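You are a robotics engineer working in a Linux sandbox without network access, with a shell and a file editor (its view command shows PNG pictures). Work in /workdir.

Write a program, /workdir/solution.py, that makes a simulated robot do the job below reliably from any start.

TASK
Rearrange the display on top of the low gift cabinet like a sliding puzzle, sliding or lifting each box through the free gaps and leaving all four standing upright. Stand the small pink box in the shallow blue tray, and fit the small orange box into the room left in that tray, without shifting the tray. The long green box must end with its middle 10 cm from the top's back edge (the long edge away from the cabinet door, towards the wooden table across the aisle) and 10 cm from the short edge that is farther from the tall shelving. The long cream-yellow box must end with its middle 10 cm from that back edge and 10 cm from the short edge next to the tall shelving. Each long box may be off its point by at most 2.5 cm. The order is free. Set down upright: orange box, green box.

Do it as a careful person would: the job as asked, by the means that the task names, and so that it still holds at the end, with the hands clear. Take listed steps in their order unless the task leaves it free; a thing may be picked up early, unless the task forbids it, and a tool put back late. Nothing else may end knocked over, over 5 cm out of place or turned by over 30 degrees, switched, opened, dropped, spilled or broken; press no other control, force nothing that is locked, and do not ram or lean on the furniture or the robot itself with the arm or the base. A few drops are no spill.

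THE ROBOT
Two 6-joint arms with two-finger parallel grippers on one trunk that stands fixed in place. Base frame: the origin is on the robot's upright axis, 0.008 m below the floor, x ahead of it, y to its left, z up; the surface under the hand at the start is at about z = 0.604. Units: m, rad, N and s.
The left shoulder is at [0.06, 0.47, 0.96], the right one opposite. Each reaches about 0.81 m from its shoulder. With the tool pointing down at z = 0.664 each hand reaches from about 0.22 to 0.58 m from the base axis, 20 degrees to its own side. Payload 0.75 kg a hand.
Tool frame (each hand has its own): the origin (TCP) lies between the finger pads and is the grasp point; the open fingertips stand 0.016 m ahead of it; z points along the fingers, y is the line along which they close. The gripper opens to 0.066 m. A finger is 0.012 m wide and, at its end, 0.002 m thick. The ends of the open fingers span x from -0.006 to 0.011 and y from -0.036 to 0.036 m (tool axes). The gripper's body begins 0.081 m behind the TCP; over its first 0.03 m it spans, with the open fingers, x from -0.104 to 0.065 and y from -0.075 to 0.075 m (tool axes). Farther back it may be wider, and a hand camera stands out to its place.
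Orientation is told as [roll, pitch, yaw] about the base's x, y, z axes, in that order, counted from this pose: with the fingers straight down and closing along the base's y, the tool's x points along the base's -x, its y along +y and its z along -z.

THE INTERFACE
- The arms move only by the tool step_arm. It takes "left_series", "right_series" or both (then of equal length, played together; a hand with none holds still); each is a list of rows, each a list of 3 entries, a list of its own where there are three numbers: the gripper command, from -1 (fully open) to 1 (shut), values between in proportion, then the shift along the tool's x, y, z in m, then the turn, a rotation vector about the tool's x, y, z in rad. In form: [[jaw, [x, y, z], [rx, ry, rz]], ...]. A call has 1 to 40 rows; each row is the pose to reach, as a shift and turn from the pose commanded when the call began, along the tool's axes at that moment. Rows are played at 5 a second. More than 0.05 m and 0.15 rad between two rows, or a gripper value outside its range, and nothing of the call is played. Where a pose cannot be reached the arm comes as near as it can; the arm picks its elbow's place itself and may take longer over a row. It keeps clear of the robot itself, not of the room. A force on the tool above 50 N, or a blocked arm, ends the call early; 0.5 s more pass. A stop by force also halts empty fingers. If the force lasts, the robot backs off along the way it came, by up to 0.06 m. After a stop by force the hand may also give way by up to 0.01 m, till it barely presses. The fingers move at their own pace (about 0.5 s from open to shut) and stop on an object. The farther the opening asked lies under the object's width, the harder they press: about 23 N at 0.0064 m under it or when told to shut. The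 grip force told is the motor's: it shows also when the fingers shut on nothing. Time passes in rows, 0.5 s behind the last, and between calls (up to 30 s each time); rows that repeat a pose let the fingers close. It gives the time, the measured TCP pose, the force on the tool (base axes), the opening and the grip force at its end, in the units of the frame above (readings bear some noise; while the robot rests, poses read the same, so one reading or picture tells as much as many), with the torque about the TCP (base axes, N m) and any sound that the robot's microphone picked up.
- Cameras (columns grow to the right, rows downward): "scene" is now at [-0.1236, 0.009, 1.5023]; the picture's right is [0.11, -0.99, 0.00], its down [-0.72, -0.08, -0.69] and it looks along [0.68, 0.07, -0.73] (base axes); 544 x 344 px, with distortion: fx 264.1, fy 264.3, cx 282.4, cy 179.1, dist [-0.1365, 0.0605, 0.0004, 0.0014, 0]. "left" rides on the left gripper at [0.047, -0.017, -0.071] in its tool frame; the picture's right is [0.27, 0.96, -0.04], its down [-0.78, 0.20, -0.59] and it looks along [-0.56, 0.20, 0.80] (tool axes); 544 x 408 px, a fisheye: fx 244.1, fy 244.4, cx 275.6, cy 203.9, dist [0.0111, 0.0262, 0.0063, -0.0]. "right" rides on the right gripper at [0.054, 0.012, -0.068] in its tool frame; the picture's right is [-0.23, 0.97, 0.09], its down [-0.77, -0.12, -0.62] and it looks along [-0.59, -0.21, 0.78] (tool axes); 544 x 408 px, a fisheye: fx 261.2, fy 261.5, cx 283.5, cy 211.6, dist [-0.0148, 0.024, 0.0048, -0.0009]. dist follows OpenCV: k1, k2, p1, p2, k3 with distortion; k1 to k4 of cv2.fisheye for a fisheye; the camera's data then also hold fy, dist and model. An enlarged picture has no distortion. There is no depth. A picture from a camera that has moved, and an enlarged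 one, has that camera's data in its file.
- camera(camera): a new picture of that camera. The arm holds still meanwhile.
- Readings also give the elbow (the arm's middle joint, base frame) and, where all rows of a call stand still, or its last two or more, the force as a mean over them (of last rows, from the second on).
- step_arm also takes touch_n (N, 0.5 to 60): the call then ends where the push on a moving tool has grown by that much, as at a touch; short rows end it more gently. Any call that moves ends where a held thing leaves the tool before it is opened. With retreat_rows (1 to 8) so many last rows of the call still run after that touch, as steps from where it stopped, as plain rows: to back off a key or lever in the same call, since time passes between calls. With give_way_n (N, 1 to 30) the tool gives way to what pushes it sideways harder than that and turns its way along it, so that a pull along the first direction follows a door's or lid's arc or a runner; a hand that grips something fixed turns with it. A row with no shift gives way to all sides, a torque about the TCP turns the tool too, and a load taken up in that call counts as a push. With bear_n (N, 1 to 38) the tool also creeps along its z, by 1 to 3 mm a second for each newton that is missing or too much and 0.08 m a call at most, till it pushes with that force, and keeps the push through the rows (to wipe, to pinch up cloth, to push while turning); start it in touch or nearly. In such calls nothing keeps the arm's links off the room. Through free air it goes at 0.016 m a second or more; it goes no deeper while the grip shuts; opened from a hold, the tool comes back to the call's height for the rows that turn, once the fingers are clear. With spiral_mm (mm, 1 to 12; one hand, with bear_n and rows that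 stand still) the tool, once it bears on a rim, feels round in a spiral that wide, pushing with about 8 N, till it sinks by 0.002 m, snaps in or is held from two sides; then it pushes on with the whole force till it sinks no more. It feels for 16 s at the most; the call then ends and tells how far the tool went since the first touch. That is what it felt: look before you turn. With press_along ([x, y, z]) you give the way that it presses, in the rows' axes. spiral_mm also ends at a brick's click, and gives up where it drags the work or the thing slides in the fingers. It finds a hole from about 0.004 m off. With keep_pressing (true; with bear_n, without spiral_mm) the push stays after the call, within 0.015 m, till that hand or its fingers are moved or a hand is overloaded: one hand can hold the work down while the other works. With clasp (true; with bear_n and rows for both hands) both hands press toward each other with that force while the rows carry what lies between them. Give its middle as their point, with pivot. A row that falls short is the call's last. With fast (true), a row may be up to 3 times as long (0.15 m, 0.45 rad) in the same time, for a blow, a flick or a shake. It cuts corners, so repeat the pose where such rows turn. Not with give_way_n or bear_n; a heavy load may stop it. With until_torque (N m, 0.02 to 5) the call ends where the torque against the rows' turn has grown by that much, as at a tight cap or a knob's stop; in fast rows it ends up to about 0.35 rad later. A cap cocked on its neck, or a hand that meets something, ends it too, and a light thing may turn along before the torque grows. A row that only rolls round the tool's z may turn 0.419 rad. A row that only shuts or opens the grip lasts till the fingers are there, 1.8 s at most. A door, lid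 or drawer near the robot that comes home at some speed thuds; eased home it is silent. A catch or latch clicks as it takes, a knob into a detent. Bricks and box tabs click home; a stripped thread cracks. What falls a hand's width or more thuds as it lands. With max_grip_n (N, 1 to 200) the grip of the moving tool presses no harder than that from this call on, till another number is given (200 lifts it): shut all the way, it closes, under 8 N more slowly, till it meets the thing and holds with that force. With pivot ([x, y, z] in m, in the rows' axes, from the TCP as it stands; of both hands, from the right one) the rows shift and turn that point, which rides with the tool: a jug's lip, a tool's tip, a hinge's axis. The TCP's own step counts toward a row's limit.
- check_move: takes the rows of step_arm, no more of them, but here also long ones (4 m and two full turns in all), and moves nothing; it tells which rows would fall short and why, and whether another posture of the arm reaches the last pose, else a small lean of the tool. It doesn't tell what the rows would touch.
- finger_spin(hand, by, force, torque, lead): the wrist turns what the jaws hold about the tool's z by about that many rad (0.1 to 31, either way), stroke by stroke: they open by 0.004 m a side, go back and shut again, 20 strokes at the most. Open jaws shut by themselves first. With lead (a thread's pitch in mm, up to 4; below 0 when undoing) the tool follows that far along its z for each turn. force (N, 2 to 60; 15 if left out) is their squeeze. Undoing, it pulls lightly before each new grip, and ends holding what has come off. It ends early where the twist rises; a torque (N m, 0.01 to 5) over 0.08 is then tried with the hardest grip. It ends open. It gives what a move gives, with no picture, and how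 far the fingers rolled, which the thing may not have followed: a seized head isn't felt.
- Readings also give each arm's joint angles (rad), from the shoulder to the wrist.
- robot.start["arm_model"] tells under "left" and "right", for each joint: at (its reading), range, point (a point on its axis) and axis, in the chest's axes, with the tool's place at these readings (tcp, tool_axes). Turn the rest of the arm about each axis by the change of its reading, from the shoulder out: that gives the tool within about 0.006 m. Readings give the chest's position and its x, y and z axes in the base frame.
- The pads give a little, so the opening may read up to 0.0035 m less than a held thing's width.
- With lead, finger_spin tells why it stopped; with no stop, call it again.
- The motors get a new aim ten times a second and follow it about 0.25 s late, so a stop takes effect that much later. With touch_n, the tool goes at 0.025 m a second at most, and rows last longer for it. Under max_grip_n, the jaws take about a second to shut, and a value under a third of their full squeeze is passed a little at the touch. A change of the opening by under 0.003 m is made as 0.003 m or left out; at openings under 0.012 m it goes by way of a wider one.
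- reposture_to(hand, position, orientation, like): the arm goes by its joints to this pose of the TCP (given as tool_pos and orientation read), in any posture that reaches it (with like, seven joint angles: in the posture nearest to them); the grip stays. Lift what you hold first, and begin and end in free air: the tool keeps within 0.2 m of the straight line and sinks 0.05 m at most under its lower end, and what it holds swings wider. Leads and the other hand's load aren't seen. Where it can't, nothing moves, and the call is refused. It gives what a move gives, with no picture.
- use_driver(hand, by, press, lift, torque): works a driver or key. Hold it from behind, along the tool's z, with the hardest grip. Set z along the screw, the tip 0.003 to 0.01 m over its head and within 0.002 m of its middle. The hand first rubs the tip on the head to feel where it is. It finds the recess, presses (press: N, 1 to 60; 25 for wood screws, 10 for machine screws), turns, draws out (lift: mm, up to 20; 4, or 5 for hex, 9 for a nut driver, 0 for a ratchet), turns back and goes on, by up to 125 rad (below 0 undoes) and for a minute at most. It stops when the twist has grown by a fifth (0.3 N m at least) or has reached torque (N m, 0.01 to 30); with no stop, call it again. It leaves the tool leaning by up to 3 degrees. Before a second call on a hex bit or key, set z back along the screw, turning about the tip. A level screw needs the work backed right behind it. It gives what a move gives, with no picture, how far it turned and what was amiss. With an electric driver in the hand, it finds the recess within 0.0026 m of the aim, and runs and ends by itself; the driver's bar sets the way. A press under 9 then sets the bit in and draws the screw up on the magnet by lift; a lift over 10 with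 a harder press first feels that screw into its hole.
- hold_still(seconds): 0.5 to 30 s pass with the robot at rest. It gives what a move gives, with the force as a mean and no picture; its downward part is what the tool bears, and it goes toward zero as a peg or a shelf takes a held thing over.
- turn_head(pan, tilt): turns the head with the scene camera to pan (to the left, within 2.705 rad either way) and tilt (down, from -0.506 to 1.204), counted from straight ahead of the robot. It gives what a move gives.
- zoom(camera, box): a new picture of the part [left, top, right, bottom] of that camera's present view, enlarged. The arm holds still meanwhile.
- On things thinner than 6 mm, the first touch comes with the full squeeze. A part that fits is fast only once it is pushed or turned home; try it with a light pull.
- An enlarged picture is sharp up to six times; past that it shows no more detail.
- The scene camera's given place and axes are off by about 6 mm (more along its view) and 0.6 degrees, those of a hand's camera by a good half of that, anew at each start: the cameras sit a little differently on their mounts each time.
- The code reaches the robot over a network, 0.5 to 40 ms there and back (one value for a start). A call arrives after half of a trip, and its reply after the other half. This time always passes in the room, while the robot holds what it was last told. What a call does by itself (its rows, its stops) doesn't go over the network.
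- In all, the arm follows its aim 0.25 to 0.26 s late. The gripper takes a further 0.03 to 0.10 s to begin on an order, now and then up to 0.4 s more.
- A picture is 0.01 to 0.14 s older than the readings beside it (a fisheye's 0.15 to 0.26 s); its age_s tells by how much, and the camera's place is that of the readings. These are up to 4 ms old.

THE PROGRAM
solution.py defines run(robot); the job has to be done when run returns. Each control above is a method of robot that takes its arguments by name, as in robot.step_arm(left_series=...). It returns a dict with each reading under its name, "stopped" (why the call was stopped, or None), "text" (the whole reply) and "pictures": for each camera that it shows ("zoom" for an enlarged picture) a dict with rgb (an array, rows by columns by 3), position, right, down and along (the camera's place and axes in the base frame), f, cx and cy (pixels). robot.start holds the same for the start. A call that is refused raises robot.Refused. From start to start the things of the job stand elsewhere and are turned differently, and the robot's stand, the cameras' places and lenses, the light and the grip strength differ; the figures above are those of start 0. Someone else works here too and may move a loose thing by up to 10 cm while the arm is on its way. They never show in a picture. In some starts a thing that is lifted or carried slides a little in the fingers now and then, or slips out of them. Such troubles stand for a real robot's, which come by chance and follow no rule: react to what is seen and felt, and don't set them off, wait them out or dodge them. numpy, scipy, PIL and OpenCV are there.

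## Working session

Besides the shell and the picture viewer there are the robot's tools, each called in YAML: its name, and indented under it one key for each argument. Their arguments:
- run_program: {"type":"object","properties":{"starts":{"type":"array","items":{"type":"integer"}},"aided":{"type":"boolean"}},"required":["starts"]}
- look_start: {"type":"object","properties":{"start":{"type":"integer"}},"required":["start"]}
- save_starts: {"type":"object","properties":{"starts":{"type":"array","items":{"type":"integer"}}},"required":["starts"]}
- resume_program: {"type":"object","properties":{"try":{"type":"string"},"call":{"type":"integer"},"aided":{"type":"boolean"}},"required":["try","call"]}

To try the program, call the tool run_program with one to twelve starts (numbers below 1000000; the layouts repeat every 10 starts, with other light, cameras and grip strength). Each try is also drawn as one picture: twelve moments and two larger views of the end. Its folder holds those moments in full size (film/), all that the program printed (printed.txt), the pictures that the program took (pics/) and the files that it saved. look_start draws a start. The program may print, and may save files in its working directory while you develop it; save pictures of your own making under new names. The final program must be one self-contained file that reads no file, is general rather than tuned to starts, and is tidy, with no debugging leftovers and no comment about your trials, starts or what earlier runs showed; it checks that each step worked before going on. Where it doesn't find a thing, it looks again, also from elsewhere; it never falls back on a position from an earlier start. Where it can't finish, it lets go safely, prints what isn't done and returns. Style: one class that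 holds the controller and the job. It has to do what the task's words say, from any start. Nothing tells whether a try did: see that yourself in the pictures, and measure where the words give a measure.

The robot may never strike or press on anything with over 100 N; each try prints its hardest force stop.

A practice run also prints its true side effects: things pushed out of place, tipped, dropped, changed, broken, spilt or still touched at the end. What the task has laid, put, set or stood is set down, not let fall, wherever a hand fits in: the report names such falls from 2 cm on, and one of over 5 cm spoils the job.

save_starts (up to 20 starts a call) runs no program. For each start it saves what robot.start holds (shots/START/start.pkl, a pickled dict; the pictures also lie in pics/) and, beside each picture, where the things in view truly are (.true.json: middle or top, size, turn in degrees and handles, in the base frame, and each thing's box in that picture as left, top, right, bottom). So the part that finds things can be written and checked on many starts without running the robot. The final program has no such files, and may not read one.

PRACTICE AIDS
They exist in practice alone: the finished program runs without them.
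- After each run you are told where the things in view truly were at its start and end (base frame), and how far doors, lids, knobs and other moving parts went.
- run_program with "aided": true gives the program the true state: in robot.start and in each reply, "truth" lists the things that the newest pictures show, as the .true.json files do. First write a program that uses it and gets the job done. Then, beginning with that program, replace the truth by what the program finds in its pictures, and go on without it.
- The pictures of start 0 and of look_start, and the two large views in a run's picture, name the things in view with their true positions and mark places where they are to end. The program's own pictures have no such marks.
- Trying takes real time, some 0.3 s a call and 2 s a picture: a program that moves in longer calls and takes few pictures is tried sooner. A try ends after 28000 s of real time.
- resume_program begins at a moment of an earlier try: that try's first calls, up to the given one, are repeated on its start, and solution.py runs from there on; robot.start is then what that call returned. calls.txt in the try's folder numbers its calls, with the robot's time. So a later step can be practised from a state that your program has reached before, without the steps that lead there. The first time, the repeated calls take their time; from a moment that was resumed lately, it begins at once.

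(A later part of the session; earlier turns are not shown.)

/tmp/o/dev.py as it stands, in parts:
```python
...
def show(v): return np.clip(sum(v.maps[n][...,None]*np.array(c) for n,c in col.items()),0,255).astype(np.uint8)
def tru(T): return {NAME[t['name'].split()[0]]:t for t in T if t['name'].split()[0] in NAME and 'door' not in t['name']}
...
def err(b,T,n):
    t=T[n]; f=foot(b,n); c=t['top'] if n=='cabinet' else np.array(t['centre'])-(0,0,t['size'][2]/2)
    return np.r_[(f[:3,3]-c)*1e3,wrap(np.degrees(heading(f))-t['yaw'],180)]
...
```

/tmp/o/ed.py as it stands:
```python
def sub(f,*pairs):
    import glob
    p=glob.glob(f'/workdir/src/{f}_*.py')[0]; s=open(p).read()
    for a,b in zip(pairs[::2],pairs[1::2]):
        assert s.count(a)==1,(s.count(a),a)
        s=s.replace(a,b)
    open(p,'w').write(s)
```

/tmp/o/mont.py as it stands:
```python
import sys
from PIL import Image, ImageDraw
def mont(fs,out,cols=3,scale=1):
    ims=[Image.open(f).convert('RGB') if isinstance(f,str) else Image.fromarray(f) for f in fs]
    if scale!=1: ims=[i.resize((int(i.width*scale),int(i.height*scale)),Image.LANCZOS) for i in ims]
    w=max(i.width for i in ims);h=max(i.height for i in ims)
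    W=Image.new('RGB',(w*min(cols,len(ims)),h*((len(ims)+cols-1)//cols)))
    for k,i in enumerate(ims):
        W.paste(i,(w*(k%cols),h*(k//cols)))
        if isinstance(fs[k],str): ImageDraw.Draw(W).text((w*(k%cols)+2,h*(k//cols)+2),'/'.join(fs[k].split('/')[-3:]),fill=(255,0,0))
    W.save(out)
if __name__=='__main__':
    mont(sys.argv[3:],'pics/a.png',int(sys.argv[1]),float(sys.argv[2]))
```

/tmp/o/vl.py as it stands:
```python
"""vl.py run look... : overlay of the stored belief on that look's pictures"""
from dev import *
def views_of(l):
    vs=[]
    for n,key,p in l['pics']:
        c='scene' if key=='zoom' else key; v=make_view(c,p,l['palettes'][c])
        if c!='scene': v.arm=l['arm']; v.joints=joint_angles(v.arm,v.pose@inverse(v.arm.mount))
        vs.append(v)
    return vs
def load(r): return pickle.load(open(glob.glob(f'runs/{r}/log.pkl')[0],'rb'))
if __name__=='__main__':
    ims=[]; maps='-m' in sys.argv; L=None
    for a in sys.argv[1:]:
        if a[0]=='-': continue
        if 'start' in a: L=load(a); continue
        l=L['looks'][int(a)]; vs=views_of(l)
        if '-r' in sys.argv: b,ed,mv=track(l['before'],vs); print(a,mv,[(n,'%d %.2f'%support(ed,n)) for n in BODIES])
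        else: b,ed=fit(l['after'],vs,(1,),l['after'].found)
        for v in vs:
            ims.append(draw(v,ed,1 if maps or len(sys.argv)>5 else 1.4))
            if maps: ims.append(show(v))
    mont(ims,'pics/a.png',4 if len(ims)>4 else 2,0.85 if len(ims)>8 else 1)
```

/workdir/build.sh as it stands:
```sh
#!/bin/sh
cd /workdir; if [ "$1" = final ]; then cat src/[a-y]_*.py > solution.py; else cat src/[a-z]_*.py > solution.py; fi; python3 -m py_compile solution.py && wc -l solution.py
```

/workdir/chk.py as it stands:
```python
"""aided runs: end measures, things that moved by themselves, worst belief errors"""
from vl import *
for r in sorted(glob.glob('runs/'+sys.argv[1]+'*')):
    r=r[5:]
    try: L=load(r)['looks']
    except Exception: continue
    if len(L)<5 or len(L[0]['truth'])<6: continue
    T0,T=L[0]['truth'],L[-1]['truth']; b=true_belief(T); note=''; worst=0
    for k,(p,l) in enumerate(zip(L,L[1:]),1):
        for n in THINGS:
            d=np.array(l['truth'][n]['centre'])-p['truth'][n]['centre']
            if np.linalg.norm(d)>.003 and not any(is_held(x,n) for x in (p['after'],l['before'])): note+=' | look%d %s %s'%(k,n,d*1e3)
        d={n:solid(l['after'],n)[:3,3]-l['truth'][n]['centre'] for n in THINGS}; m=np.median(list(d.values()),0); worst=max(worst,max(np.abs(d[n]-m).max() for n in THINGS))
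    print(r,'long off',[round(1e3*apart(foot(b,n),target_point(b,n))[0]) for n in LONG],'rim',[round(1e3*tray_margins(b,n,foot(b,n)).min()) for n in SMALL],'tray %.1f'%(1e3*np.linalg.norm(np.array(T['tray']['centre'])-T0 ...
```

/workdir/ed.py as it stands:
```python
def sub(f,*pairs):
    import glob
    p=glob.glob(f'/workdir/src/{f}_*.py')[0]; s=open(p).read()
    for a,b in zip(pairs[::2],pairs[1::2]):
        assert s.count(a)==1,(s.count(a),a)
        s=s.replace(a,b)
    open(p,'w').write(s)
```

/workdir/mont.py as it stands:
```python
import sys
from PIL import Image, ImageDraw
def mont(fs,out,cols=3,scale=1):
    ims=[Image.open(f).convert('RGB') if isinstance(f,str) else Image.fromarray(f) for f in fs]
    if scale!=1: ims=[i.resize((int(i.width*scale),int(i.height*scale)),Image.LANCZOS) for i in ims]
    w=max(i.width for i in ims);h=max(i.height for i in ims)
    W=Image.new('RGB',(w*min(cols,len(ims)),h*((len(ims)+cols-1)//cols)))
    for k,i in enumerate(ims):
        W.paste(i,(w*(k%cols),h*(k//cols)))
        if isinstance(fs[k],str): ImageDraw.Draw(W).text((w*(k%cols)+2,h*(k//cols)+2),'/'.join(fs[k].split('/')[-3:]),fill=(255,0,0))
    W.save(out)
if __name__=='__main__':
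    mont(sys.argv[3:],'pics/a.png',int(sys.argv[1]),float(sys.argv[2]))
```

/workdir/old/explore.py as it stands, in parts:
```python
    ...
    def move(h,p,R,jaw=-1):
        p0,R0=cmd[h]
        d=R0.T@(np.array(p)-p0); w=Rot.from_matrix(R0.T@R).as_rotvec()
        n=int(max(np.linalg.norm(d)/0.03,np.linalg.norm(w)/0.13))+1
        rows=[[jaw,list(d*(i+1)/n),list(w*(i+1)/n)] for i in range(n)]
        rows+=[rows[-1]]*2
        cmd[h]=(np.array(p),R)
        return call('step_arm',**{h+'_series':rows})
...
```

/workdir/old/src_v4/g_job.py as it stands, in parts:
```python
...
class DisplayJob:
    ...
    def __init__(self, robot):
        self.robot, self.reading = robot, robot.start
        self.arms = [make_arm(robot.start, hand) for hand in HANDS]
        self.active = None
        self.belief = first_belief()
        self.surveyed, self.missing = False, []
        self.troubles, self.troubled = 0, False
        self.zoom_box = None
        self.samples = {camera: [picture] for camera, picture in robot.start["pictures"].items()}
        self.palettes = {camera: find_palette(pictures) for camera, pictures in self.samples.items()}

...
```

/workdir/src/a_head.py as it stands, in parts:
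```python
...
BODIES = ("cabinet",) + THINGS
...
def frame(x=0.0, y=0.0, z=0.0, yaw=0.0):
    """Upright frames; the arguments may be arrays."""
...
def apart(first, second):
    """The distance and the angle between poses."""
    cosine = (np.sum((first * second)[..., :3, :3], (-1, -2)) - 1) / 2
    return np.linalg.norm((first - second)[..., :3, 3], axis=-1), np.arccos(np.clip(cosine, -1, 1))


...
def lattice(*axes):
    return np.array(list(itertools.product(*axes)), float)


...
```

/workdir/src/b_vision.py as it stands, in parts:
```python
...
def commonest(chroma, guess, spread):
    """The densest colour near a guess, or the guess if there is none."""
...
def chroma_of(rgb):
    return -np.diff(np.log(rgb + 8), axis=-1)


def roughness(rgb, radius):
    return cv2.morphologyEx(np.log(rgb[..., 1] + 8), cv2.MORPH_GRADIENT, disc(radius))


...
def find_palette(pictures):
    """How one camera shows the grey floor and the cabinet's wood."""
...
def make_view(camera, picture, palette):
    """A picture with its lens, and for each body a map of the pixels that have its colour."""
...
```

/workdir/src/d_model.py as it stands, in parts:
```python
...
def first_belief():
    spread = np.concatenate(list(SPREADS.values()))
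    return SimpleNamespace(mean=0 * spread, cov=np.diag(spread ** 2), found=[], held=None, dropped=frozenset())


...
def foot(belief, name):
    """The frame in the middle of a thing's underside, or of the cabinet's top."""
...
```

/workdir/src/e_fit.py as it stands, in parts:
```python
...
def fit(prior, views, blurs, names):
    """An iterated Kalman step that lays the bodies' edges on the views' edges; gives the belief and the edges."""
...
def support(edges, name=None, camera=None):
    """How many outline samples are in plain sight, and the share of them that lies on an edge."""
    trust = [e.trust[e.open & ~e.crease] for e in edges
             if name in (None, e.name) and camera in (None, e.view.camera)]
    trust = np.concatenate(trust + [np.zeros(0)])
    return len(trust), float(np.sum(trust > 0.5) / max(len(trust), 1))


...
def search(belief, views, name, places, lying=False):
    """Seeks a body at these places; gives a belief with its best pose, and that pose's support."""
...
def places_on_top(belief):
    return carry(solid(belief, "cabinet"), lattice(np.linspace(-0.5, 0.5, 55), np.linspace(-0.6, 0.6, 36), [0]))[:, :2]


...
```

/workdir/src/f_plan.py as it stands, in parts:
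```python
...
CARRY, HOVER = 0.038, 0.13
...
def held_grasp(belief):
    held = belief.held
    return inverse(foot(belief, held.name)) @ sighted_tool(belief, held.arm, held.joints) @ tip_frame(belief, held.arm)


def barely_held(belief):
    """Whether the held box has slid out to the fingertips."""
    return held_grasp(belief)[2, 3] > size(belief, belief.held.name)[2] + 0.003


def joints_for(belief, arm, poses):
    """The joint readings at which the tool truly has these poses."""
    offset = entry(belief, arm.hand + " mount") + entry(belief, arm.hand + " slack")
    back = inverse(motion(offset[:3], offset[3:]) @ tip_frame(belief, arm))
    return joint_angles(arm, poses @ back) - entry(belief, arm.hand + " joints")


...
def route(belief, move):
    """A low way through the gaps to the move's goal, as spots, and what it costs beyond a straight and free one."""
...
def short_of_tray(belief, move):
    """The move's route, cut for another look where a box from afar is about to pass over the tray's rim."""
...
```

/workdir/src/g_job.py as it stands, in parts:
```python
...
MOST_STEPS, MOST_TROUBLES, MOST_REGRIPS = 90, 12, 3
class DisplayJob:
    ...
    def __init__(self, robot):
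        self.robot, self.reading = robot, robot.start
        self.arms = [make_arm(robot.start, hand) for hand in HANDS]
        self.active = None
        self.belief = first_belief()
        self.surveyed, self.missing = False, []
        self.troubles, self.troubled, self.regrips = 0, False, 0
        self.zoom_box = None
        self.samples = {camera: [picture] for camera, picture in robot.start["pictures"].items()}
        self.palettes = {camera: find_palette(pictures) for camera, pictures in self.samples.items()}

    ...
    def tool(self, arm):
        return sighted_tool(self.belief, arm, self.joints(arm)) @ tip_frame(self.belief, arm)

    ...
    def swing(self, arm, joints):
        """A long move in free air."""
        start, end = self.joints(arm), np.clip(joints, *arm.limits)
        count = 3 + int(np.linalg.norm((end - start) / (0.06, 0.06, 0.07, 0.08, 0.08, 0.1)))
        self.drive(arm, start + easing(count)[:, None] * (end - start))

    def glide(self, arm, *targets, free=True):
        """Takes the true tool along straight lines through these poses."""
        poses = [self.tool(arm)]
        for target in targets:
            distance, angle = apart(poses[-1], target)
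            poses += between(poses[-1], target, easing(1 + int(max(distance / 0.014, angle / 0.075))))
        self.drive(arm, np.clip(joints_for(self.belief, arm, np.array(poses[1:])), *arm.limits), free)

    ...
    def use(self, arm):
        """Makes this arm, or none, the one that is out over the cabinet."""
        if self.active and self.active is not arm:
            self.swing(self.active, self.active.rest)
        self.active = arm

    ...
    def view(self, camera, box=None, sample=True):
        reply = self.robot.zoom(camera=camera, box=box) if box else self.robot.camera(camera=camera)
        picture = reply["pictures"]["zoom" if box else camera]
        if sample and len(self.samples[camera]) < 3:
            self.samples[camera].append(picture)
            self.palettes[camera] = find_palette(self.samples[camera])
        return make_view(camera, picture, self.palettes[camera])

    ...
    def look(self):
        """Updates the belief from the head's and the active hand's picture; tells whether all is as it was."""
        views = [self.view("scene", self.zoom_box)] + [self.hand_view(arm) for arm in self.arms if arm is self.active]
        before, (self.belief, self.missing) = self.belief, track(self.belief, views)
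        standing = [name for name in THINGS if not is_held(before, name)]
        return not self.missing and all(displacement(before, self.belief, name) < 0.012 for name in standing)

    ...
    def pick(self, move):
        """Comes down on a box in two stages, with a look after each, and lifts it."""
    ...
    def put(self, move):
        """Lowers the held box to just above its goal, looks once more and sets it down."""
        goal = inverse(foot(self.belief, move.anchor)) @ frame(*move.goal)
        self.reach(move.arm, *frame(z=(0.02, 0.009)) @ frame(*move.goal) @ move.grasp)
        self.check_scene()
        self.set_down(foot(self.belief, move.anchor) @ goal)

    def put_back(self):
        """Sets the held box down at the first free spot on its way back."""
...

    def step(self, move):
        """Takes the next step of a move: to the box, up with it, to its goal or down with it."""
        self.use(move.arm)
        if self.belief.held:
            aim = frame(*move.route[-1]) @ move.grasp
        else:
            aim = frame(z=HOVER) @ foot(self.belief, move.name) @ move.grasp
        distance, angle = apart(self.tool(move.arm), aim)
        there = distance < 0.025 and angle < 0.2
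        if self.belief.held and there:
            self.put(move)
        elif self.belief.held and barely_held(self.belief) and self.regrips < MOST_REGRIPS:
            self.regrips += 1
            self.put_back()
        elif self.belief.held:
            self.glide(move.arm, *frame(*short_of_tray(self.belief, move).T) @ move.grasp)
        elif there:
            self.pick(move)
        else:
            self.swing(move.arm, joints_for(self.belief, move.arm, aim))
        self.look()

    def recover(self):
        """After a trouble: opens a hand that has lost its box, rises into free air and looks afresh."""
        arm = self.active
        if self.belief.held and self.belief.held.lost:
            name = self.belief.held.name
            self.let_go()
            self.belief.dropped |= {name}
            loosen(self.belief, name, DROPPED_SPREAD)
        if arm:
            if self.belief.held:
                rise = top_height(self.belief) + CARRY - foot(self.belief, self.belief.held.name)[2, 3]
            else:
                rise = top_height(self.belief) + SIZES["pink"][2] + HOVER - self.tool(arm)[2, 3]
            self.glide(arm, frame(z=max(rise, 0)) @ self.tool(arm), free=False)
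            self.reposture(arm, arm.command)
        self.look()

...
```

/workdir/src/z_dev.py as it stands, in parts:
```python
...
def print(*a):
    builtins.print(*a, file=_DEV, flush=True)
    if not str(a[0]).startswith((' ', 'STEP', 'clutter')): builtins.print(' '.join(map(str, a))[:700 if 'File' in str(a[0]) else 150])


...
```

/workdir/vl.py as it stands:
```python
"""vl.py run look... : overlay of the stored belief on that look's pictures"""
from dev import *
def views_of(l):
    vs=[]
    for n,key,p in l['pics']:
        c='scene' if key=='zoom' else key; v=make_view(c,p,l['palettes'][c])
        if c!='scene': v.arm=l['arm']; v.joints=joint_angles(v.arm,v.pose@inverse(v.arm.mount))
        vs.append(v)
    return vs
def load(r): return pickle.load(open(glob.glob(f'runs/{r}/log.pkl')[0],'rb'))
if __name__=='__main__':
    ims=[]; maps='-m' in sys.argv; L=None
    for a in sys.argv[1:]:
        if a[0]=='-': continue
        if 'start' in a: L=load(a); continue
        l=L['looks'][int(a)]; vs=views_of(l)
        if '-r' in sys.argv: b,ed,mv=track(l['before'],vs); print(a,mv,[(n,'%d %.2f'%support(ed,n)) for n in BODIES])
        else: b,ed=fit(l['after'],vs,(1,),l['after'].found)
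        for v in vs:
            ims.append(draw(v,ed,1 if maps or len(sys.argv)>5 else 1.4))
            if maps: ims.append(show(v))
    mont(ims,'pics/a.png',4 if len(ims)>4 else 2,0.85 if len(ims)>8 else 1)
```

save_starts:
  starts: [160,161,162,163,164,165,166,167,168,169,170,171,172,173,174,175,176,177,178,179]

```text
shots/160: start.pkl, pics/000_scene.true.json, pics/000_right.true.json, pics/000_left.true.json
shots/161: start.pkl, pics/000_scene.true.json, pics/000_right.true.json, pics/000_left.true.json
shots/162: start.pkl, pics/000_scene.true.json, pics/000_right.true.json, pics/000_left.true.json
shots/163: start.pkl, pics/000_scene.true.json, pics/000_right.true.json, pics/000_left.true.json
shots/164: start.pkl, pics/000_scene.true.json, pics/000_right.true.json, pics/000_left.true.json
shots/165: start.pkl, pics/000_scene.true.json, pics/000_right.true.json, pics/000_left.true.json
shots/166: start.pkl, pics/000_scene.true.json, pics/000_right.true.json, pics/000_left.true.json
shots/167: start.pkl, pics/000_scene.true.json, pics/000_right.true.json, pics/000_left.true.json
shots/168: start.pkl, pics/000_scene.true.json, pics/000_right.true.json, pics/000_left.true.json
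shots/169: start.pkl, pics/000_scene.true.json, pics/000_right.true.json, pics/000_left.true.json
shots/170: start.pkl, pics/000_scene.true.json, pics/000_right.true.json, pics/000_left.true.json
shots/171: start.pkl, pics/000_scene.true.json, pics/000_right.true.json, pics/000_left.true.json
shots/172: start.pkl, pics/000_scene.true.json, pics/000_right.true.json, pics/000_left.true.json
shots/173: start.pkl, pics/000_scene.true.json, pics/000_right.true.json, pics/000_left.true.json
shots/174: start.pkl, pics/000_scene.true.json, pics/000_right.true.json, pics/000_left.true.json
shots/175: start.pkl, pics/000_scene.true.json, pics/000_right.true.json, pics/000_left.true.json
shots/176: start.pkl, pics/000_scene.true.json, pics/000_right.true.json, pics/000_left.true.json
shots/177: start.pkl, pics/000_scene.true.json, pics/000_right.true.json, pics/000_left.true.json
shots/178: start.pkl, pics/000_scene.true.json, pics/000_right.true.json, pics/000_left.true.json
shots/179: start.pkl, pics/000_scene.true.json, pics/000_right.true.json, pics/000_left.true.json
```

save_starts:
  starts: [180,181,182,183,184,185,186,187,188,189,190,191,192,193,194,195,196,197,198,199]

```text
shots/180: start.pkl, pics/000_scene.true.json, pics/000_right.true.json, pics/000_left.true.json
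shots/181: start.pkl, pics/000_scene.true.json, pics/000_right.true.json, pics/000_left.true.json
shots/182: start.pkl, pics/000_scene.true.json, pics/000_right.true.json, pics/000_left.true.json
shots/183: start.pkl, pics/000_scene.true.json, pics/000_right.true.json, pics/000_left.true.json
shots/184: start.pkl, pics/000_scene.true.json, pics/000_right.true.json, pics/000_left.true.json
shots/185: start.pkl, pics/000_scene.true.json, pics/000_right.true.json, pics/000_left.true.json
shots/186: start.pkl, pics/000_scene.true.json, pics/000_right.true.json, pics/000_left.true.json
shots/187: start.pkl, pics/000_scene.true.json, pics/000_right.true.json, pics/000_left.true.json
shots/188: start.pkl, pics/000_scene.true.json, pics/000_right.true.json, pics/000_left.true.json
shots/189: start.pkl, pics/000_scene.true.json, pics/000_right.true.json, pics/000_left.true.json
shots/190: start.pkl, pics/000_scene.true.json, pics/000_right.true.json, pics/000_left.true.json
shots/191: start.pkl, pics/000_scene.true.json, pics/000_right.true.json, pics/000_left.true.json
shots/192: start.pkl, pics/000_scene.true.json, pics/000_right.true.json, pics/000_left.true.json
shots/193: start.pkl, pics/000_scene.true.json, pics/000_right.true.json, pics/000_left.true.json
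shots/194: start.pkl, pics/000_scene.true.json, pics/000_right.true.json, pics/000_left.true.json
shots/195: start.pkl, pics/000_scene.true.json, pics/000_right.true.json, pics/000_left.true.json
shots/196: start.pkl, pics/000_scene.true.json, pics/000_right.true.json, pics/000_left.true.json
shots/197: start.pkl, pics/000_scene.true.json, pics/000_right.true.json, pics/000_left.true.json
shots/198: start.pkl, pics/000_scene.true.json, pics/000_right.true.json, pics/000_left.true.json
shots/199: start.pkl, pics/000_scene.true.json, pics/000_right.true.json, pics/000_left.true.json
```

```bash
cd /workdir && export OMP_NUM_THREADS=1 && cat > t26.py <<'E'
"""camera extremes over all saved/run starts"""
from dev import *
import json,re
from PIL import Image
D={}
for d in glob.glob('shots/*')+glob.glob('runs/02[2-9]*')+glob.glob('runs/03*'): D[int(re.findall(r'\d+$',d)[0])]=d
rows=[]
for st,d in D.items():
    for cam in ('scene','left','right'):
        try: a=np.array(Image.open(f'{d}/pics/000_{cam}.png').convert('RGB'))
        except Exception: continue
        f=a.astype(np.float32); g=cv2.GaussianBlur(f,(0,0),.8); L=g.mean(2); plain=(roughness(g,2)<.11)&(L>.55*np.percentile(L,90))
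        grey=commonest(chroma_of(g[plain]),(0,-.03),.3)
        rows.append(dict(st=st,cam=cam,ran=d.startswith('runs'),p75=np.percentile(L,75),clip=100*np.mean(a.max(2)>252),rg=100*grey[0],gb=100*grey[1],grain=10*np.median(np.abs(f-g)[plain]),sharp=np.percentile(np.abs(g-cv2.GaussianBlur(g,(0,0),1)).mean(2),99.5)/np.percentile(L,75)*100))
pickle.dump(rows,open('cams.pkl','wb')); print(len(D))
for cams in (('scene',),('left','right')):
    R=[r for r in rows if r['cam'] in cams]
    for k in ('p75','clip','rg','gb','grain','sharp'):
        R.sort(key=lambda r:r[k]); f=lambda r:'%d%s%s:%.0f'%(r['st'],r['cam'][0],'*'*r['ran'],r[k])
        print(k,*map(f,R[:4]*(k not in('clip','grain'))),'| %.0f |'%R[len(R)//2][k],*map(f,R[-4-4*(k=='clip'):]))
E
python3 t26.py
```

```text
193
p75 20002s:117 41s*:118 35s*:120 59s*:122 | 166 | 20014s:228 10s:230 3s:233 9188s*:251
clip | 0 | 0s:8 20019s:8 1300s*:9 3s:10 10s:12 182s:15 20014s:16 9188s*:29
rg 182s:-27 23s:-15 145s:-13 47s*:-13 | -1 | 62s*:9 9s:11 20s:13 179s:13
gb 182s:-14 6855s*:-12 44s*:-12 20003s:-10 | 0 | 187s:10 148s:10 146s:10 20005s:16
grain | 6 | 2s:11 145s:11 20s:11 12413s*:12
sharp 56s*:7 199s:7 20014s:7 171s:7 | 10 | 32s*:13 192s:13 59s*:13 20002s:13
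p75 174l:116 78r*:118 20001r:118 28l:120 | 170 | 162l:235 10299r*:235 13l:241 195l:246
clip | 0 | 17r:12 10r:14 162r:17 51r*:21 178l:22 13l:23 10299r*:24 195l:27
rg 145l:-17 194l:-17 20004l:-13 78l*:-13 | -1 | 19l:11 20r:11 151l:11 74l*:13
gb 78r*:-14 180r:-14 20003r:-12 11l:-12 | 0 | 150r:10 181r:12 157l:12 29l:12
grain | 6 | 4633r*:11 12413r*:11 143l:11 49r*:11
sharp 20039l:5 164r:5 56l*:5 150l:5 | 9 | 32l*:13 145r:13 20002r:14 78l*:15
```

```bash
cd /workdir && python3 - <<'E'
from ed import sub
s=open('src/g_job.py').read()
a=s.index('    def step(self, move):'); b=s.index('    def recover(self):')
sub('g',s[a:b],'''    def aim(self, move):
        """Where the tool goes next: over the box or, with the box, over its goal."""
        if self.belief.held:
            return frame(*move.route[-1]) @ move.grasp
        return frame(z=HOVER) @ foot(self.belief, move.name) @ move.grasp

    def arrived(self, move):
        distance, angle = apart(self.tool(move.arm), self.aim(move))
        return distance < 0.025 and angle < 0.2

    def step(self, move):
        """Takes the next step of a move: to the box, up with it, to its goal or down with it."""
        self.use(move.arm)
        if not self.arrived(move):
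            self.trips += 1
            if not self.belief.held:
                self.swing(move.arm, joints_for(self.belief, move.arm, self.aim(move)))
            elif barely_held(self.belief) and self.regrips < MOST_REGRIPS:
                self.regrips, self.trips = self.regrips + 1, 0
                self.put_back()
            else:
                self.glide(move.arm, *frame(*short_of_tray(self.belief, move).T) @ move.grasp)
            # The plan may change on a closer look, but not back and forth.
            if not self.look() or self.trips < 3 or not self.arrived(move):
                return
        self.trips = 0
        if self.belief.held:
            self.put(move)
        else:
            self.pick(move)
        self.look()

''',
'''        self.troubles, self.troubled, self.regrips = 0, False, 0
''','''        self.troubles, self.troubled = 0, False
        self.trips, self.regrips = 0, 0
''',
'''@ frame(*move.goal) @ move.grasp)''','''@ frame(*move.goal) @ held_grasp(self.belief))''')
E
./build.sh
```

```text
1427 solution.py
```

run_program:
  starts: [20014,182,195,13,178,20002,20005,179,145,194,2411,3]
  aided: true

```text
start 20014: the program ran to its end; ended at 263 s after 153 calls; force stops 0; side effects: none; picture: runs/036_start20014/film.png
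truly, at the start (base frame, m): jelly mix box middle [0.614, 0.416, 0.695], turned 118.0 degrees; coin dish middle [0.497, 0.449, 0.645], turned 78.0 degrees; pudding mix box middle [0.638, 0.537, 0.695], turned -16.0 degrees; butter biscuits box middle [0.543, 0.649, 0.7], turned 82.0 degrees; gift cabinet top top [0.514, 0.454, 0.638], turned 86.0 degrees; matcha wafers box middle [0.545, 0.242, 0.7], turned 78.0 degrees
truly, at the end (base frame, m): jelly mix box middle [0.486, 0.405, 0.699], turned 168.0 degrees; coin dish middle [0.497, 0.449, 0.645], turned 78.0 degrees; pudding mix box middle [0.506, 0.494, 0.699], turned -12.0 degrees; butter biscuits box middle [0.467, 0.669, 0.7], turned 86.0 degrees; matcha wafers box middle [0.434, 0.25, 0.7], turned 86.0 degrees
truly, parts that move: gift cabinet door turns from 0 (shut) to 105 (open) degrees: 0 at the start, 0 to 0 on the way, 0 at the end
Trouble: the cream box isn't in the fingers
END real 716 looks 34

start 182: the program ran to its end; ended at 230 s after 143 calls; force stops 0; side effects: none; picture: runs/036_start182/film.png
truly, at the start (base frame, m): jelly mix box middle [0.295, 0.174, 0.643], turned -86.0 degrees; coin dish middle [0.5, 0.107, 0.597], turned 76.0 degrees; pudding mix box middle [0.302, 0.08, 0.643], turned -89.0 degrees; butter biscuits box middle [0.382, 0.018, 0.648], turned -83.0 degrees; gift cabinet top top [0.427, 0.129, 0.59], turned -86.0 degrees; matcha wafers box middle [0.374, 0.314, 0.648], turned -92.0 degrees
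truly, at the end (base frame, m): jelly mix box middle [0.51, 0.147, 0.647], turned -14.0 degrees; coin dish middle [0.5, 0.107, 0.597], turned 76.0 degrees; pudding mix box middle [0.492, 0.077, 0.647], turned -13.0 degrees; butter biscuits box middle [0.492, -0.055, 0.648], turned -161.0 degrees; gift cabinet top top [0.427, 0.129, 0.59], turned -86.0 degrees; matcha wafers box middle [0.468, 0.321, 0.648], turned -86.0 degrees
truly, parts that move: gift cabinet door turns from 0 (shut) to 105 (open) degrees: 0 at the start, 0 to 0 on the way, 0 at the end
END real 652 looks 33

start 195: the program ran to its end; ended at 249 s after 145 calls; force stops 0; side effects: none; picture: runs/036_start195/film.png
truly, at the start (base frame, m): jelly mix box middle [0.304, 0.114, 0.647], turned 105.0 degrees; coin dish middle [0.508, 0.089, 0.602], turned -165.0 degrees; pudding mix box middle [0.325, -0.068, 0.647], turned -124.0 degrees; butter biscuits box middle [0.42, -0.149, 0.652], turned -85.0 degrees; gift cabinet top top [0.422, 0.067, 0.595], turned -86.0 degrees; matcha wafers box middle [0.355, 0.203, 0.652], turned -72.0 degrees
truly, at the end (base frame, m): jelly mix box middle [0.465, 0.077, 0.651], turned 105.0 degrees; coin dish middle [0.508, 0.089, 0.602], turned -165.0 degrees; pudding mix box middle [0.538, 0.097, 0.651], turned -75.0 degrees; butter biscuits box middle [0.487, -0.111, 0.652], turned -86.0 degrees; gift cabinet top top [0.422, 0.067, 0.595], turned -86.0 degrees; matcha wafers box middle [0.459, 0.254, 0.652], turned -86.0 degrees
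truly, parts that move: gift cabinet door turns from 0 (shut) to 105 (open) degrees: 0 at the start, 0 to 0 on the way, 0 at the end
END real 703 looks 33

start 13: the program ran to its end; ended at 253 s after 142 calls; force stops 0; side effects: none; picture: runs/036_start13/film.png
truly, at the start (base frame, m): jelly mix box middle [0.393, -0.013, 0.629], turned -89.0 degrees; coin dish middle [0.511, -0.061, 0.584], turned 165.0 degrees; pudding mix box middle [0.346, -0.124, 0.629], turned 56.0 degrees; butter biscuits box middle [0.44, -0.254, 0.634], turned -91.0 degrees; gift cabinet top top [0.472, -0.033, 0.578], turned -90.0 degrees; matcha wafers box middle [0.409, 0.185, 0.634], turned -84.0 degrees; bath salts pouch middle [0.72, -0.556, 0.811], turned -105.0 degrees; tissues box middle [0.72, -0.605, 1.007], turned -89.0 degrees
truly, at the end (base frame, m): jelly mix box middle [0.468, -0.049, 0.633], turned -105.0 degrees; coin dish middle [0.511, -0.06, 0.584], turned 165.0 degrees; pudding mix box middle [0.541, -0.069, 0.633], turned 75.0 degrees; butter biscuits box middle [0.521, -0.219, 0.634], turned -90.0 degrees; gift cabinet top top [0.472, -0.033, 0.578], turned -90.0 degrees; matcha wafers box middle [0.522, 0.148, 0.634], turned -75.0 degrees
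truly, parts that move: gift cabinet door turns from 0 (shut) to 105 (open) degrees: 0 at the start, 0 to 0 on the way, 0 at the end
END real 703 looks 32

start 178: the program ran to its end; ended at 231 s after 140 calls; force stops 0; side effects: none; picture: runs/036_start178/film.png
truly, at the start (base frame, m): jelly mix box middle [0.327, -0.035, 0.638], turned -82.0 degrees; coin dish middle [0.498, -0.095, 0.593], turned 173.0 degrees; pudding mix box middle [0.333, -0.127, 0.638], turned -94.0 degrees; butter biscuits box middle [0.41, -0.288, 0.643], turned -95.0 degrees; gift cabinet top top [0.464, -0.088, 0.586], turned -89.0 degrees; matcha wafers box middle [0.44, 0.122, 0.643], turned -88.0 degrees
truly, at the end (base frame, m): jelly mix box middle [0.456, -0.092, 0.642], turned -97.0 degrees; coin dish middle [0.498, -0.095, 0.593], turned 173.0 degrees; pudding mix box middle [0.535, -0.099, 0.642], turned -96.0 degrees; butter biscuits box middle [0.521, -0.269, 0.643], turned -89.0 degrees; gift cabinet top top [0.464, -0.088, 0.586], turned -89.0 degrees; matcha wafers box middle [0.51, 0.096, 0.643], turned -88.0 degrees
truly, parts that move: gift cabinet door turns from 0 (shut) to 105 (open) degrees: 0 at the start, 0 to 0 on the way, 0 at the end
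END real 640 looks 33

start 20002: the program ran to its end; ended at 231 s after 143 calls; force stops 0; side effects: none; picture: runs/036_start20002/film.png
truly, at the start (base frame, m): jelly mix box middle [0.295, 0.174, 0.643], turned -86.0 degrees; coin dish middle [0.5, 0.107, 0.597], turned 76.0 degrees; pudding mix box middle [0.302, 0.08, 0.643], turned -89.0 degrees; butter biscuits box middle [0.382, 0.018, 0.648], turned -83.0 degrees; gift cabinet top top [0.427, 0.129, 0.59], turned -86.0 degrees; matcha wafers box middle [0.374, 0.314, 0.648], turned -92.0 degrees
truly, at the end (base frame, m): jelly mix box middle [0.488, 0.066, 0.647], turned 166.0 degrees; coin dish middle [0.5, 0.107, 0.597], turned 76.0 degrees; pudding mix box middle [0.511, 0.147, 0.647], turned -13.0 degrees; butter biscuits box middle [0.493, -0.056, 0.648], turned -161.0 degrees; gift cabinet top top [0.427, 0.129, 0.59], turned -86.0 degrees; matcha wafers box middle [0.469, 0.321, 0.648], turned -86.0 degrees
truly, parts that move: gift cabinet door turns from 0 (shut) to 105 (open) degrees: 0 at the start, 0 to 0 on the way, 0 at the end
END real 624 looks 33

start 20005: the program ran to its end; ended at 250 s after 148 calls; force stops 0; side effects: none; picture: runs/036_start20005/film.png
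truly, at the start (base frame, m): jelly mix box middle [0.304, 0.114, 0.647], turned 105.0 degrees; coin dish middle [0.508, 0.089, 0.602], turned -165.0 degrees; pudding mix box middle [0.325, -0.068, 0.647], turned -124.0 degrees; butter biscuits box middle [0.42, -0.149, 0.652], turned -85.0 degrees; gift cabinet top top [0.422, 0.067, 0.595], turned -86.0 degrees; matcha wafers box middle [0.355, 0.203, 0.652], turned -72.0 degrees
truly, at the end (base frame, m): jelly mix box middle [0.466, 0.074, 0.651], turned 105.0 degrees; coin dish middle [0.509, 0.088, 0.602], turned -165.0 degrees; pudding mix box middle [0.538, 0.098, 0.651], turned -75.0 degrees; butter biscuits box middle [0.485, -0.112, 0.652], turned -86.0 degrees; gift cabinet top top [0.422, 0.067, 0.595], turned -86.0 degrees; matcha wafers box middle [0.458, 0.254, 0.652], turned -86.0 degrees
truly, parts that move: gift cabinet door turns from 0 (shut) to 105 (open) degrees: 0 at the start, 0 to 0 on the way, 0 at the end
END real 676 looks 34

start 179: the program ran to its end; ended at 262 s after 154 calls; force stops 0; side effects: none; picture: runs/036_start179/film.png
truly, at the start (base frame, m): jelly mix box middle [0.328, 0.136, 0.623], turned -168.0 degrees; coin dish middle [0.471, 0.126, 0.578], turned 4.0 degrees; pudding mix box middle [0.327, 0.066, 0.623], turned 177.0 degrees; butter biscuits box middle [0.444, -0.059, 0.628], turned -84.0 degrees; gift cabinet top top [0.427, 0.095, 0.572], turned -85.0 degrees; matcha wafers box middle [0.289, 0.291, 0.628], turned -83.0 degrees
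truly, at the end (base frame, m): jelly mix box middle [0.511, 0.129, 0.627], turned -86.0 degrees; coin dish middle [0.471, 0.126, 0.578], turned 4.0 degrees; pudding mix box middle [0.43, 0.122, 0.627], turned 94.0 degrees; butter biscuits box middle [0.49, -0.08, 0.628], turned -100.0 degrees; gift cabinet top top [0.427, 0.095, 0.572], turned -85.0 degrees; matcha wafers box middle [0.461, 0.278, 0.628], turned -85.0 degrees
truly, parts that move: gift cabinet door turns from 0 (shut) to 105 (open) degrees: 0 at the start, 0 to 0 on the way, 0 at the end
Trouble: the pink box isn't in the fingers
END real 718 looks 35

start 145: the program ran to its end; ended at 218 s after 141 calls; force stops 0; side effects: none; picture: runs/036_start145/film.png
truly, at the start (base frame, m): jelly mix box middle [0.304, 0.114, 0.647], turned 105.0 degrees; coin dish middle [0.508, 0.089, 0.602], turned -165.0 degrees; pudding mix box middle [0.325, -0.068, 0.647], turned -124.0 degrees; butter biscuits box middle [0.42, -0.149, 0.652], turned -85.0 degrees; gift cabinet top top [0.422, 0.067, 0.595], turned -86.0 degrees; matcha wafers box middle [0.355, 0.203, 0.652], turned -72.0 degrees
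truly, at the end (base frame, m): jelly mix box middle [0.47, 0.079, 0.651], turned 105.0 degrees; coin dish middle [0.508, 0.089, 0.602], turned -165.0 degrees; pudding mix box middle [0.539, 0.098, 0.651], turned -75.0 degrees; butter biscuits box middle [0.489, -0.111, 0.652], turned -86.0 degrees; gift cabinet top top [0.422, 0.067, 0.595], turned -86.0 degrees; matcha wafers box middle [0.458, 0.254, 0.652], turned -86.0 degrees
truly, parts that move: gift cabinet door turns from 0 (shut) to 105 (open) degrees: 0 at the start, 0 to 0 on the way, 0 at the end
END real 601 looks 33

start 194: the program ran to its end; ended at 227 s after 138 calls; force stops 0; side effects: none; picture: runs/036_start194/film.png
truly, at the start (base frame, m): jelly mix box middle [0.614, 0.416, 0.695], turned 118.0 degrees; coin dish middle [0.497, 0.449, 0.645], turned 78.0 degrees; pudding mix box middle [0.638, 0.537, 0.695], turned -16.0 degrees; butter biscuits box middle [0.543, 0.649, 0.7], turned 82.0 degrees; gift cabinet top top [0.514, 0.454, 0.638], turned 86.0 degrees; matcha wafers box middle [0.545, 0.242, 0.7], turned 78.0 degrees
truly, at the end (base frame, m): jelly mix box middle [0.487, 0.405, 0.699], turned 168.0 degrees; coin dish middle [0.497, 0.449, 0.645], turned 78.0 degrees; pudding mix box middle [0.506, 0.494, 0.699], turned -12.0 degrees; butter biscuits box middle [0.468, 0.669, 0.7], turned 86.0 degrees; matcha wafers box middle [0.436, 0.251, 0.7], turned 86.0 degrees
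truly, parts that move: gift cabinet door turns from 0 (shut) to 105 (open) degrees: 0 at the start, 0 to 0 on the way, 0 at the end
END real 626 looks 31

start 2411: the program ran to its end; ended at 243 s after 151 calls; force stops 0; side effects: none; picture: runs/036_start2411/film.png
truly, at the start (base frame, m): jelly mix box middle [0.328, 0.144, 0.629], turned -21.0 degrees; coin dish middle [0.51, 0.101, 0.584], turned 94.0 degrees; pudding mix box middle [0.326, 0.048, 0.629], turned -11.0 degrees; butter biscuits box middle [0.378, -0.093, 0.634], turned -84.0 degrees; gift cabinet top top [0.433, 0.094, 0.578], turned -92.0 degrees; matcha wafers box middle [0.381, 0.278, 0.634], turned -103.0 degrees
truly, at the end (base frame, m): jelly mix box middle [0.507, 0.144, 0.633], turned 4.0 degrees; coin dish middle [0.51, 0.101, 0.584], turned 94.0 degrees; pudding mix box middle [0.512, 0.071, 0.633], turned 4.0 degrees; butter biscuits box middle [0.478, -0.087, 0.634], turned -92.0 degrees; gift cabinet top top [0.433, 0.094, 0.578], turned -92.0 degrees; matcha wafers box middle [0.486, 0.281, 0.634], turned -92.0 degrees
truly, parts that move: gift cabinet door turns from 0 (shut) to 105 (open) degrees: 0 at the start, 0 to 0 on the way, 0 at the end
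END real 660 looks 35

start 3: the program ran to its end; ended at 237 s after 136 calls; force stops 0; side effects: none; picture: runs/036_start3/film.png
truly, at the start (base frame, m): jelly mix box middle [0.393, -0.013, 0.629], turned -89.0 degrees; coin dish middle [0.511, -0.061, 0.584], turned 165.0 degrees; pudding mix box middle [0.346, -0.124, 0.629], turned 56.0 degrees; butter biscuits box middle [0.44, -0.254, 0.634], turned -91.0 degrees; gift cabinet top top [0.472, -0.033, 0.578], turned -90.0 degrees; matcha wafers box middle [0.409, 0.185, 0.634], turned -84.0 degrees
truly, at the end (base frame, m): jelly mix box middle [0.535, -0.067, 0.633], turned -104.0 degrees; coin dish middle [0.511, -0.06, 0.584], turned 165.0 degrees; pudding mix box middle [0.467, -0.049, 0.633], turned -105.0 degrees; butter biscuits box middle [0.521, -0.219, 0.634], turned -90.0 degrees; gift cabinet top top [0.472, -0.033, 0.578], turned -90.0 degrees; matcha wafers box middle [0.522, 0.146, 0.634], turned -75.0 degrees
truly, parts that move: gift cabinet door turns from 0 (shut) to 105 (open) degrees: 0 at the start, 0 to 0 on the way, 0 at the end
END real 662 looks 32
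```

```bash
cd /workdir && export OMP_NUM_THREADS=1 && python3 chk.py 036 | cut -c10-120; cat > v22.py <<'E'
from dev import *
from PIL import Image
D=pickle.load(open(glob.glob('runs/030*/**/expo.pkl',recursive=True)[0],'rb')); P=D['pics']; T=tru(D['start']['truth']); s=D['start']['pictures']['scene']
wide=[p for n,k,p in pickle.load(open('runs/029_start9188/log.pkl','rb'))['pics'] if k=='scene'][0]
for w in (wide,P[0]):
    b=search(first_belief(),[make_view('scene',w,find_palette([s,w]))],'cabinet',lattice(np.arange(0.25, 0.85, 0.025), np.arange(-0.8, 0.8, 0.025)))[0]; print('wide',err(b,T,'cabinet'))
pal=find_palette([s,wide,P[1]]); print(pal); vs=[make_view('scene',P[1],pal)]
for _ in range(2):
    for n in BODIES: b=search(b,vs,n,places_on_top(b))[0]
b,ed=fit(b,vs,(7,4,2,1),BODIES); print(support(ed,'cabinet'),support(ed)); print({n:err(b,T,n) for n in BODIES})
Image.fromarray(np.hstack([P[1]['rgb'],show(vs[0])])).save('pics/a.png'); print(np.asarray(P[1]['rgb'])[[120,140,180,270,110],[150,200,330,130,380]].tolist())
E
python3 v22.py
```

```text
13 long off [1, 6] rim [11, 11] tray 1.0 tilt 0 err 3 
145 long off [2, 3] rim [12, 11] tray 0.0 tilt 0 err 3 
178 long off [2, 3] rim [10, 11] tray 0.0 tilt 0 err 3 
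179 long off [1, 2] rim [11, 11] tray 0.0 tilt 0 err 3 
182 long off [1, 3] rim [12, 11] tray 0.0 tilt 0 err 3 
194 long off [3, 5] rim [12, 12] tray 0.0 tilt 0 err 4 
195 long off [1, 2] rim [11, 12] tray 0.0 tilt 0 err 2 
20002 long off [1, 1] rim [10, 11] tray 0.0 tilt 0 err 2 
20005 long off [2, 1] rim [9, 10] tray 1.4 tilt 0 err 2 
20014 long off [1, 4] rim [11, 12] tray 0.0 tilt 0 err 3  | look26 cream [3. 0. 0.]
2411 long off [8, 2] rim [12, 12] tray 0.0 tilt 0 err 3 
3 long off [1, 6] rim [11, 11] tray 1.0 tilt 0 err 2 
wide [-175.9  -19.3  -21.1    6. ]
wide [-172.4  -22.2  -18.2    5.6]
namespace(grey=array([-0.,  0.], dtype=float32), wood=array([0.1, 0.2], dtype=float32), level=np.float32(212.98563))
(59, 0.2033898305084746) (203, 0.4876847290640394)
{'cabinet': array([-154.6, -144. ,  -16.9,   89.7]), 'tray': array([ -5.3, -10.6, -17.4,  -0.6]), 'pink': array([-37.6, -12.4, -16.9,  -4.7]), 'orange': array([-29.1,  -1. , -16.9,  33.6]), 'green': array([-281.2, -181.2,  -16.9,   88. ]), 'cream': array([-37.6, 117.4, -16.9,  47.3])}
[[255, 255, 255], [255, 255, 242], [254, 254, 233], [255, 255, 206], [255, 255, 230]]
```

View /workdir/pics/a.png

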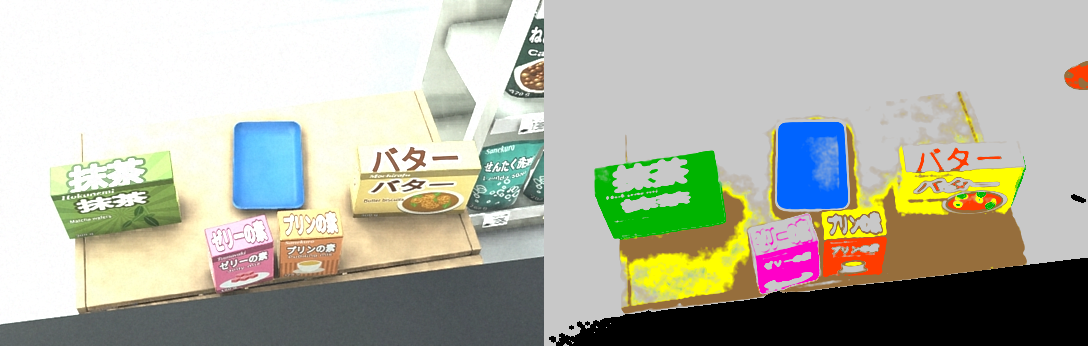

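```bash
cd /workdir && export OMP_NUM_THREADS=1 && cp -r src old/src_v5 && python3 - <<'E'
from ed import sub
sub('b','''    return SimpleNamespace(grey=grey, wood=wood - grey, level=level)
''','''    return SimpleNamespace(grey=grey, wood=wood - grey, level=level, overexposed=np.mean(near.min(1) > BURNT) > 0.2)


def restored(rgb, palette):
    """For an overexposed camera, the picture with the wood's burnt-out red and green reckoned from its blue."""
    red_to_green, green_to_blue = palette.grey + palette.wood
    as_wood = (rgb[..., 2:] + 8) * np.exp(np.float32([red_to_green + green_to_blue, green_to_blue, 0])) - 8
    return np.where(palette.overexposed & (rgb > BURNT) & (rgb[..., 2:] < BURNT), np.maximum(rgb, as_wood), rgb)
''','''(chroma_of(view.rgb) - palette.grey) / vividness''','''(chroma_of(restored(view.rgb, palette)) - palette.grey) / vividness''')
sub('a','''FLOOR, TRAY_FLOOR =''','''BURNT = 248
FLOOR, TRAY_FLOOR =''')
E
python3 v22.py; cat > t27.py <<'E'
from dev import *
import json
from PIL import Image
out=[]
for r in sorted(glob.glob('runs/02[5-9]*')+glob.glob('runs/036*')):
    try: D=pickle.load(open(r+'/log.pkl','rb'))
    except Exception: continue
    for cam in ('scene','left','right'):
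        ps=[D['start']['pictures'][cam]]+([p for n,k,p in D['pics'] if k in('scene','zoom')] if cam=='scene' else [p for l in D['looks'] for n,k,p in l['pics'] if k==cam])[:2]
        if max(np.mean(np.asarray(p['rgb']).min(2)>248) for p in ps)<.005: continue
        ev,near=map(np.vstack,zip(*map(plain_pixels,ps))); out.append((round(float(np.mean(near.min(1)>248)),2),round(float(np.mean(ev.min(1)>248)),2),r[5:],cam))
print(sorted(out)[::-1][:8])
E
python3 t27.py
```

```text
wide [ -2.4 -10.3 -19.   -0.7]
wide [ -4.  -13.9 -16.1  -0.6]
namespace(grey=array([-0.,  0.], dtype=float32), wood=array([0.1, 0.2], dtype=float32), level=np.float32(212.98563), overexposed=np.True_)
(88, 0.8409090909090909) (374, 0.7192513368983957)
{'cabinet': array([ -9.2,  -8.5, -11.4,  -0.2]), 'tray': array([ -1. ,  -9. , -11.9,  -0.6]), 'pink': array([  3.5,  -8. , -11.4,  -0.6]), 'orange': array([ -0.8,  -7.6, -11.4,  -1.5]), 'green': array([  2.3, -11.1, -11.4,  -0.1]), 'cream': array([ -0.6,  -4.8, -11.4,  -0.7])}
[[255, 255, 255], [255, 255, 242], [254, 254, 233], [255, 255, 206], [255, 255, 230]]
[(0.8, 0.83, '029_start9188', 'scene'), (0.18, 0.17, '036_start3', 'left'), (0.15, 0.06, '036_start3', 'scene'), (0.1, 0.1, '029_start1300', 'right'), (0.1, 0.08, '036_start20005', 'left'), (0.09, 0.08, '036_start13', 'left'), (0.07, 0.07, '036_start195', 'left'), (0.07, 0.07, '029_start1300', 'scene')]
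```

View /workdir/pics/a.png

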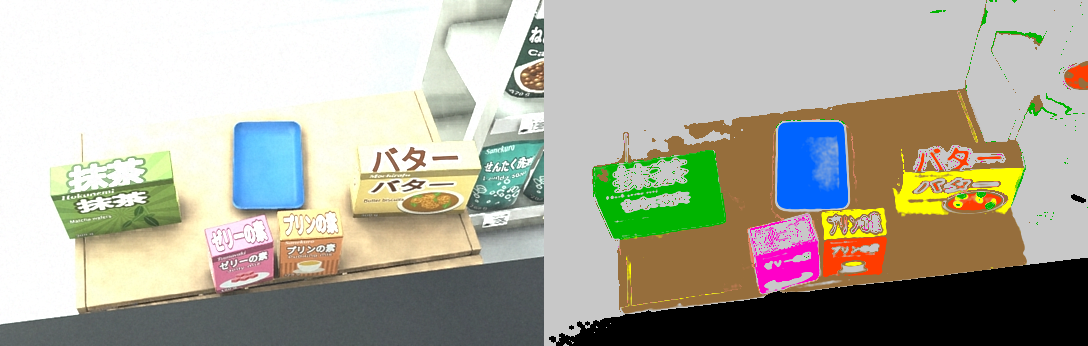

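```bash
cd /workdir && export OMP_NUM_THREADS=1 && python3 - <<'E'
from ed import sub
sub('b','> BURNT) > 0.2)','> BURNT) > 0.3)',
'''    return np.where(palette.overexposed & (rgb > BURNT) & (rgb[..., 2:] < BURNT), np.maximum(rgb, as_wood), rgb)
''','''    burnt = (rgb > BURNT) & (rgb[..., :1] > BURNT) & (rgb[..., 2:] < BURNT)
    return np.where(palette.overexposed & burnt, np.maximum(rgb, as_wood), rgb)
''')
E
python3 v22.py | sed -n '1,2p;4p'; ./build.sh
```

```text
wide [ -4.4  -7.8 -15.4   0.4]
wide [-162.7 -116.1    7.6  -89.3]
(88, 0.8409090909090909) (375, 0.7253333333333334)
1436 solution.py
```

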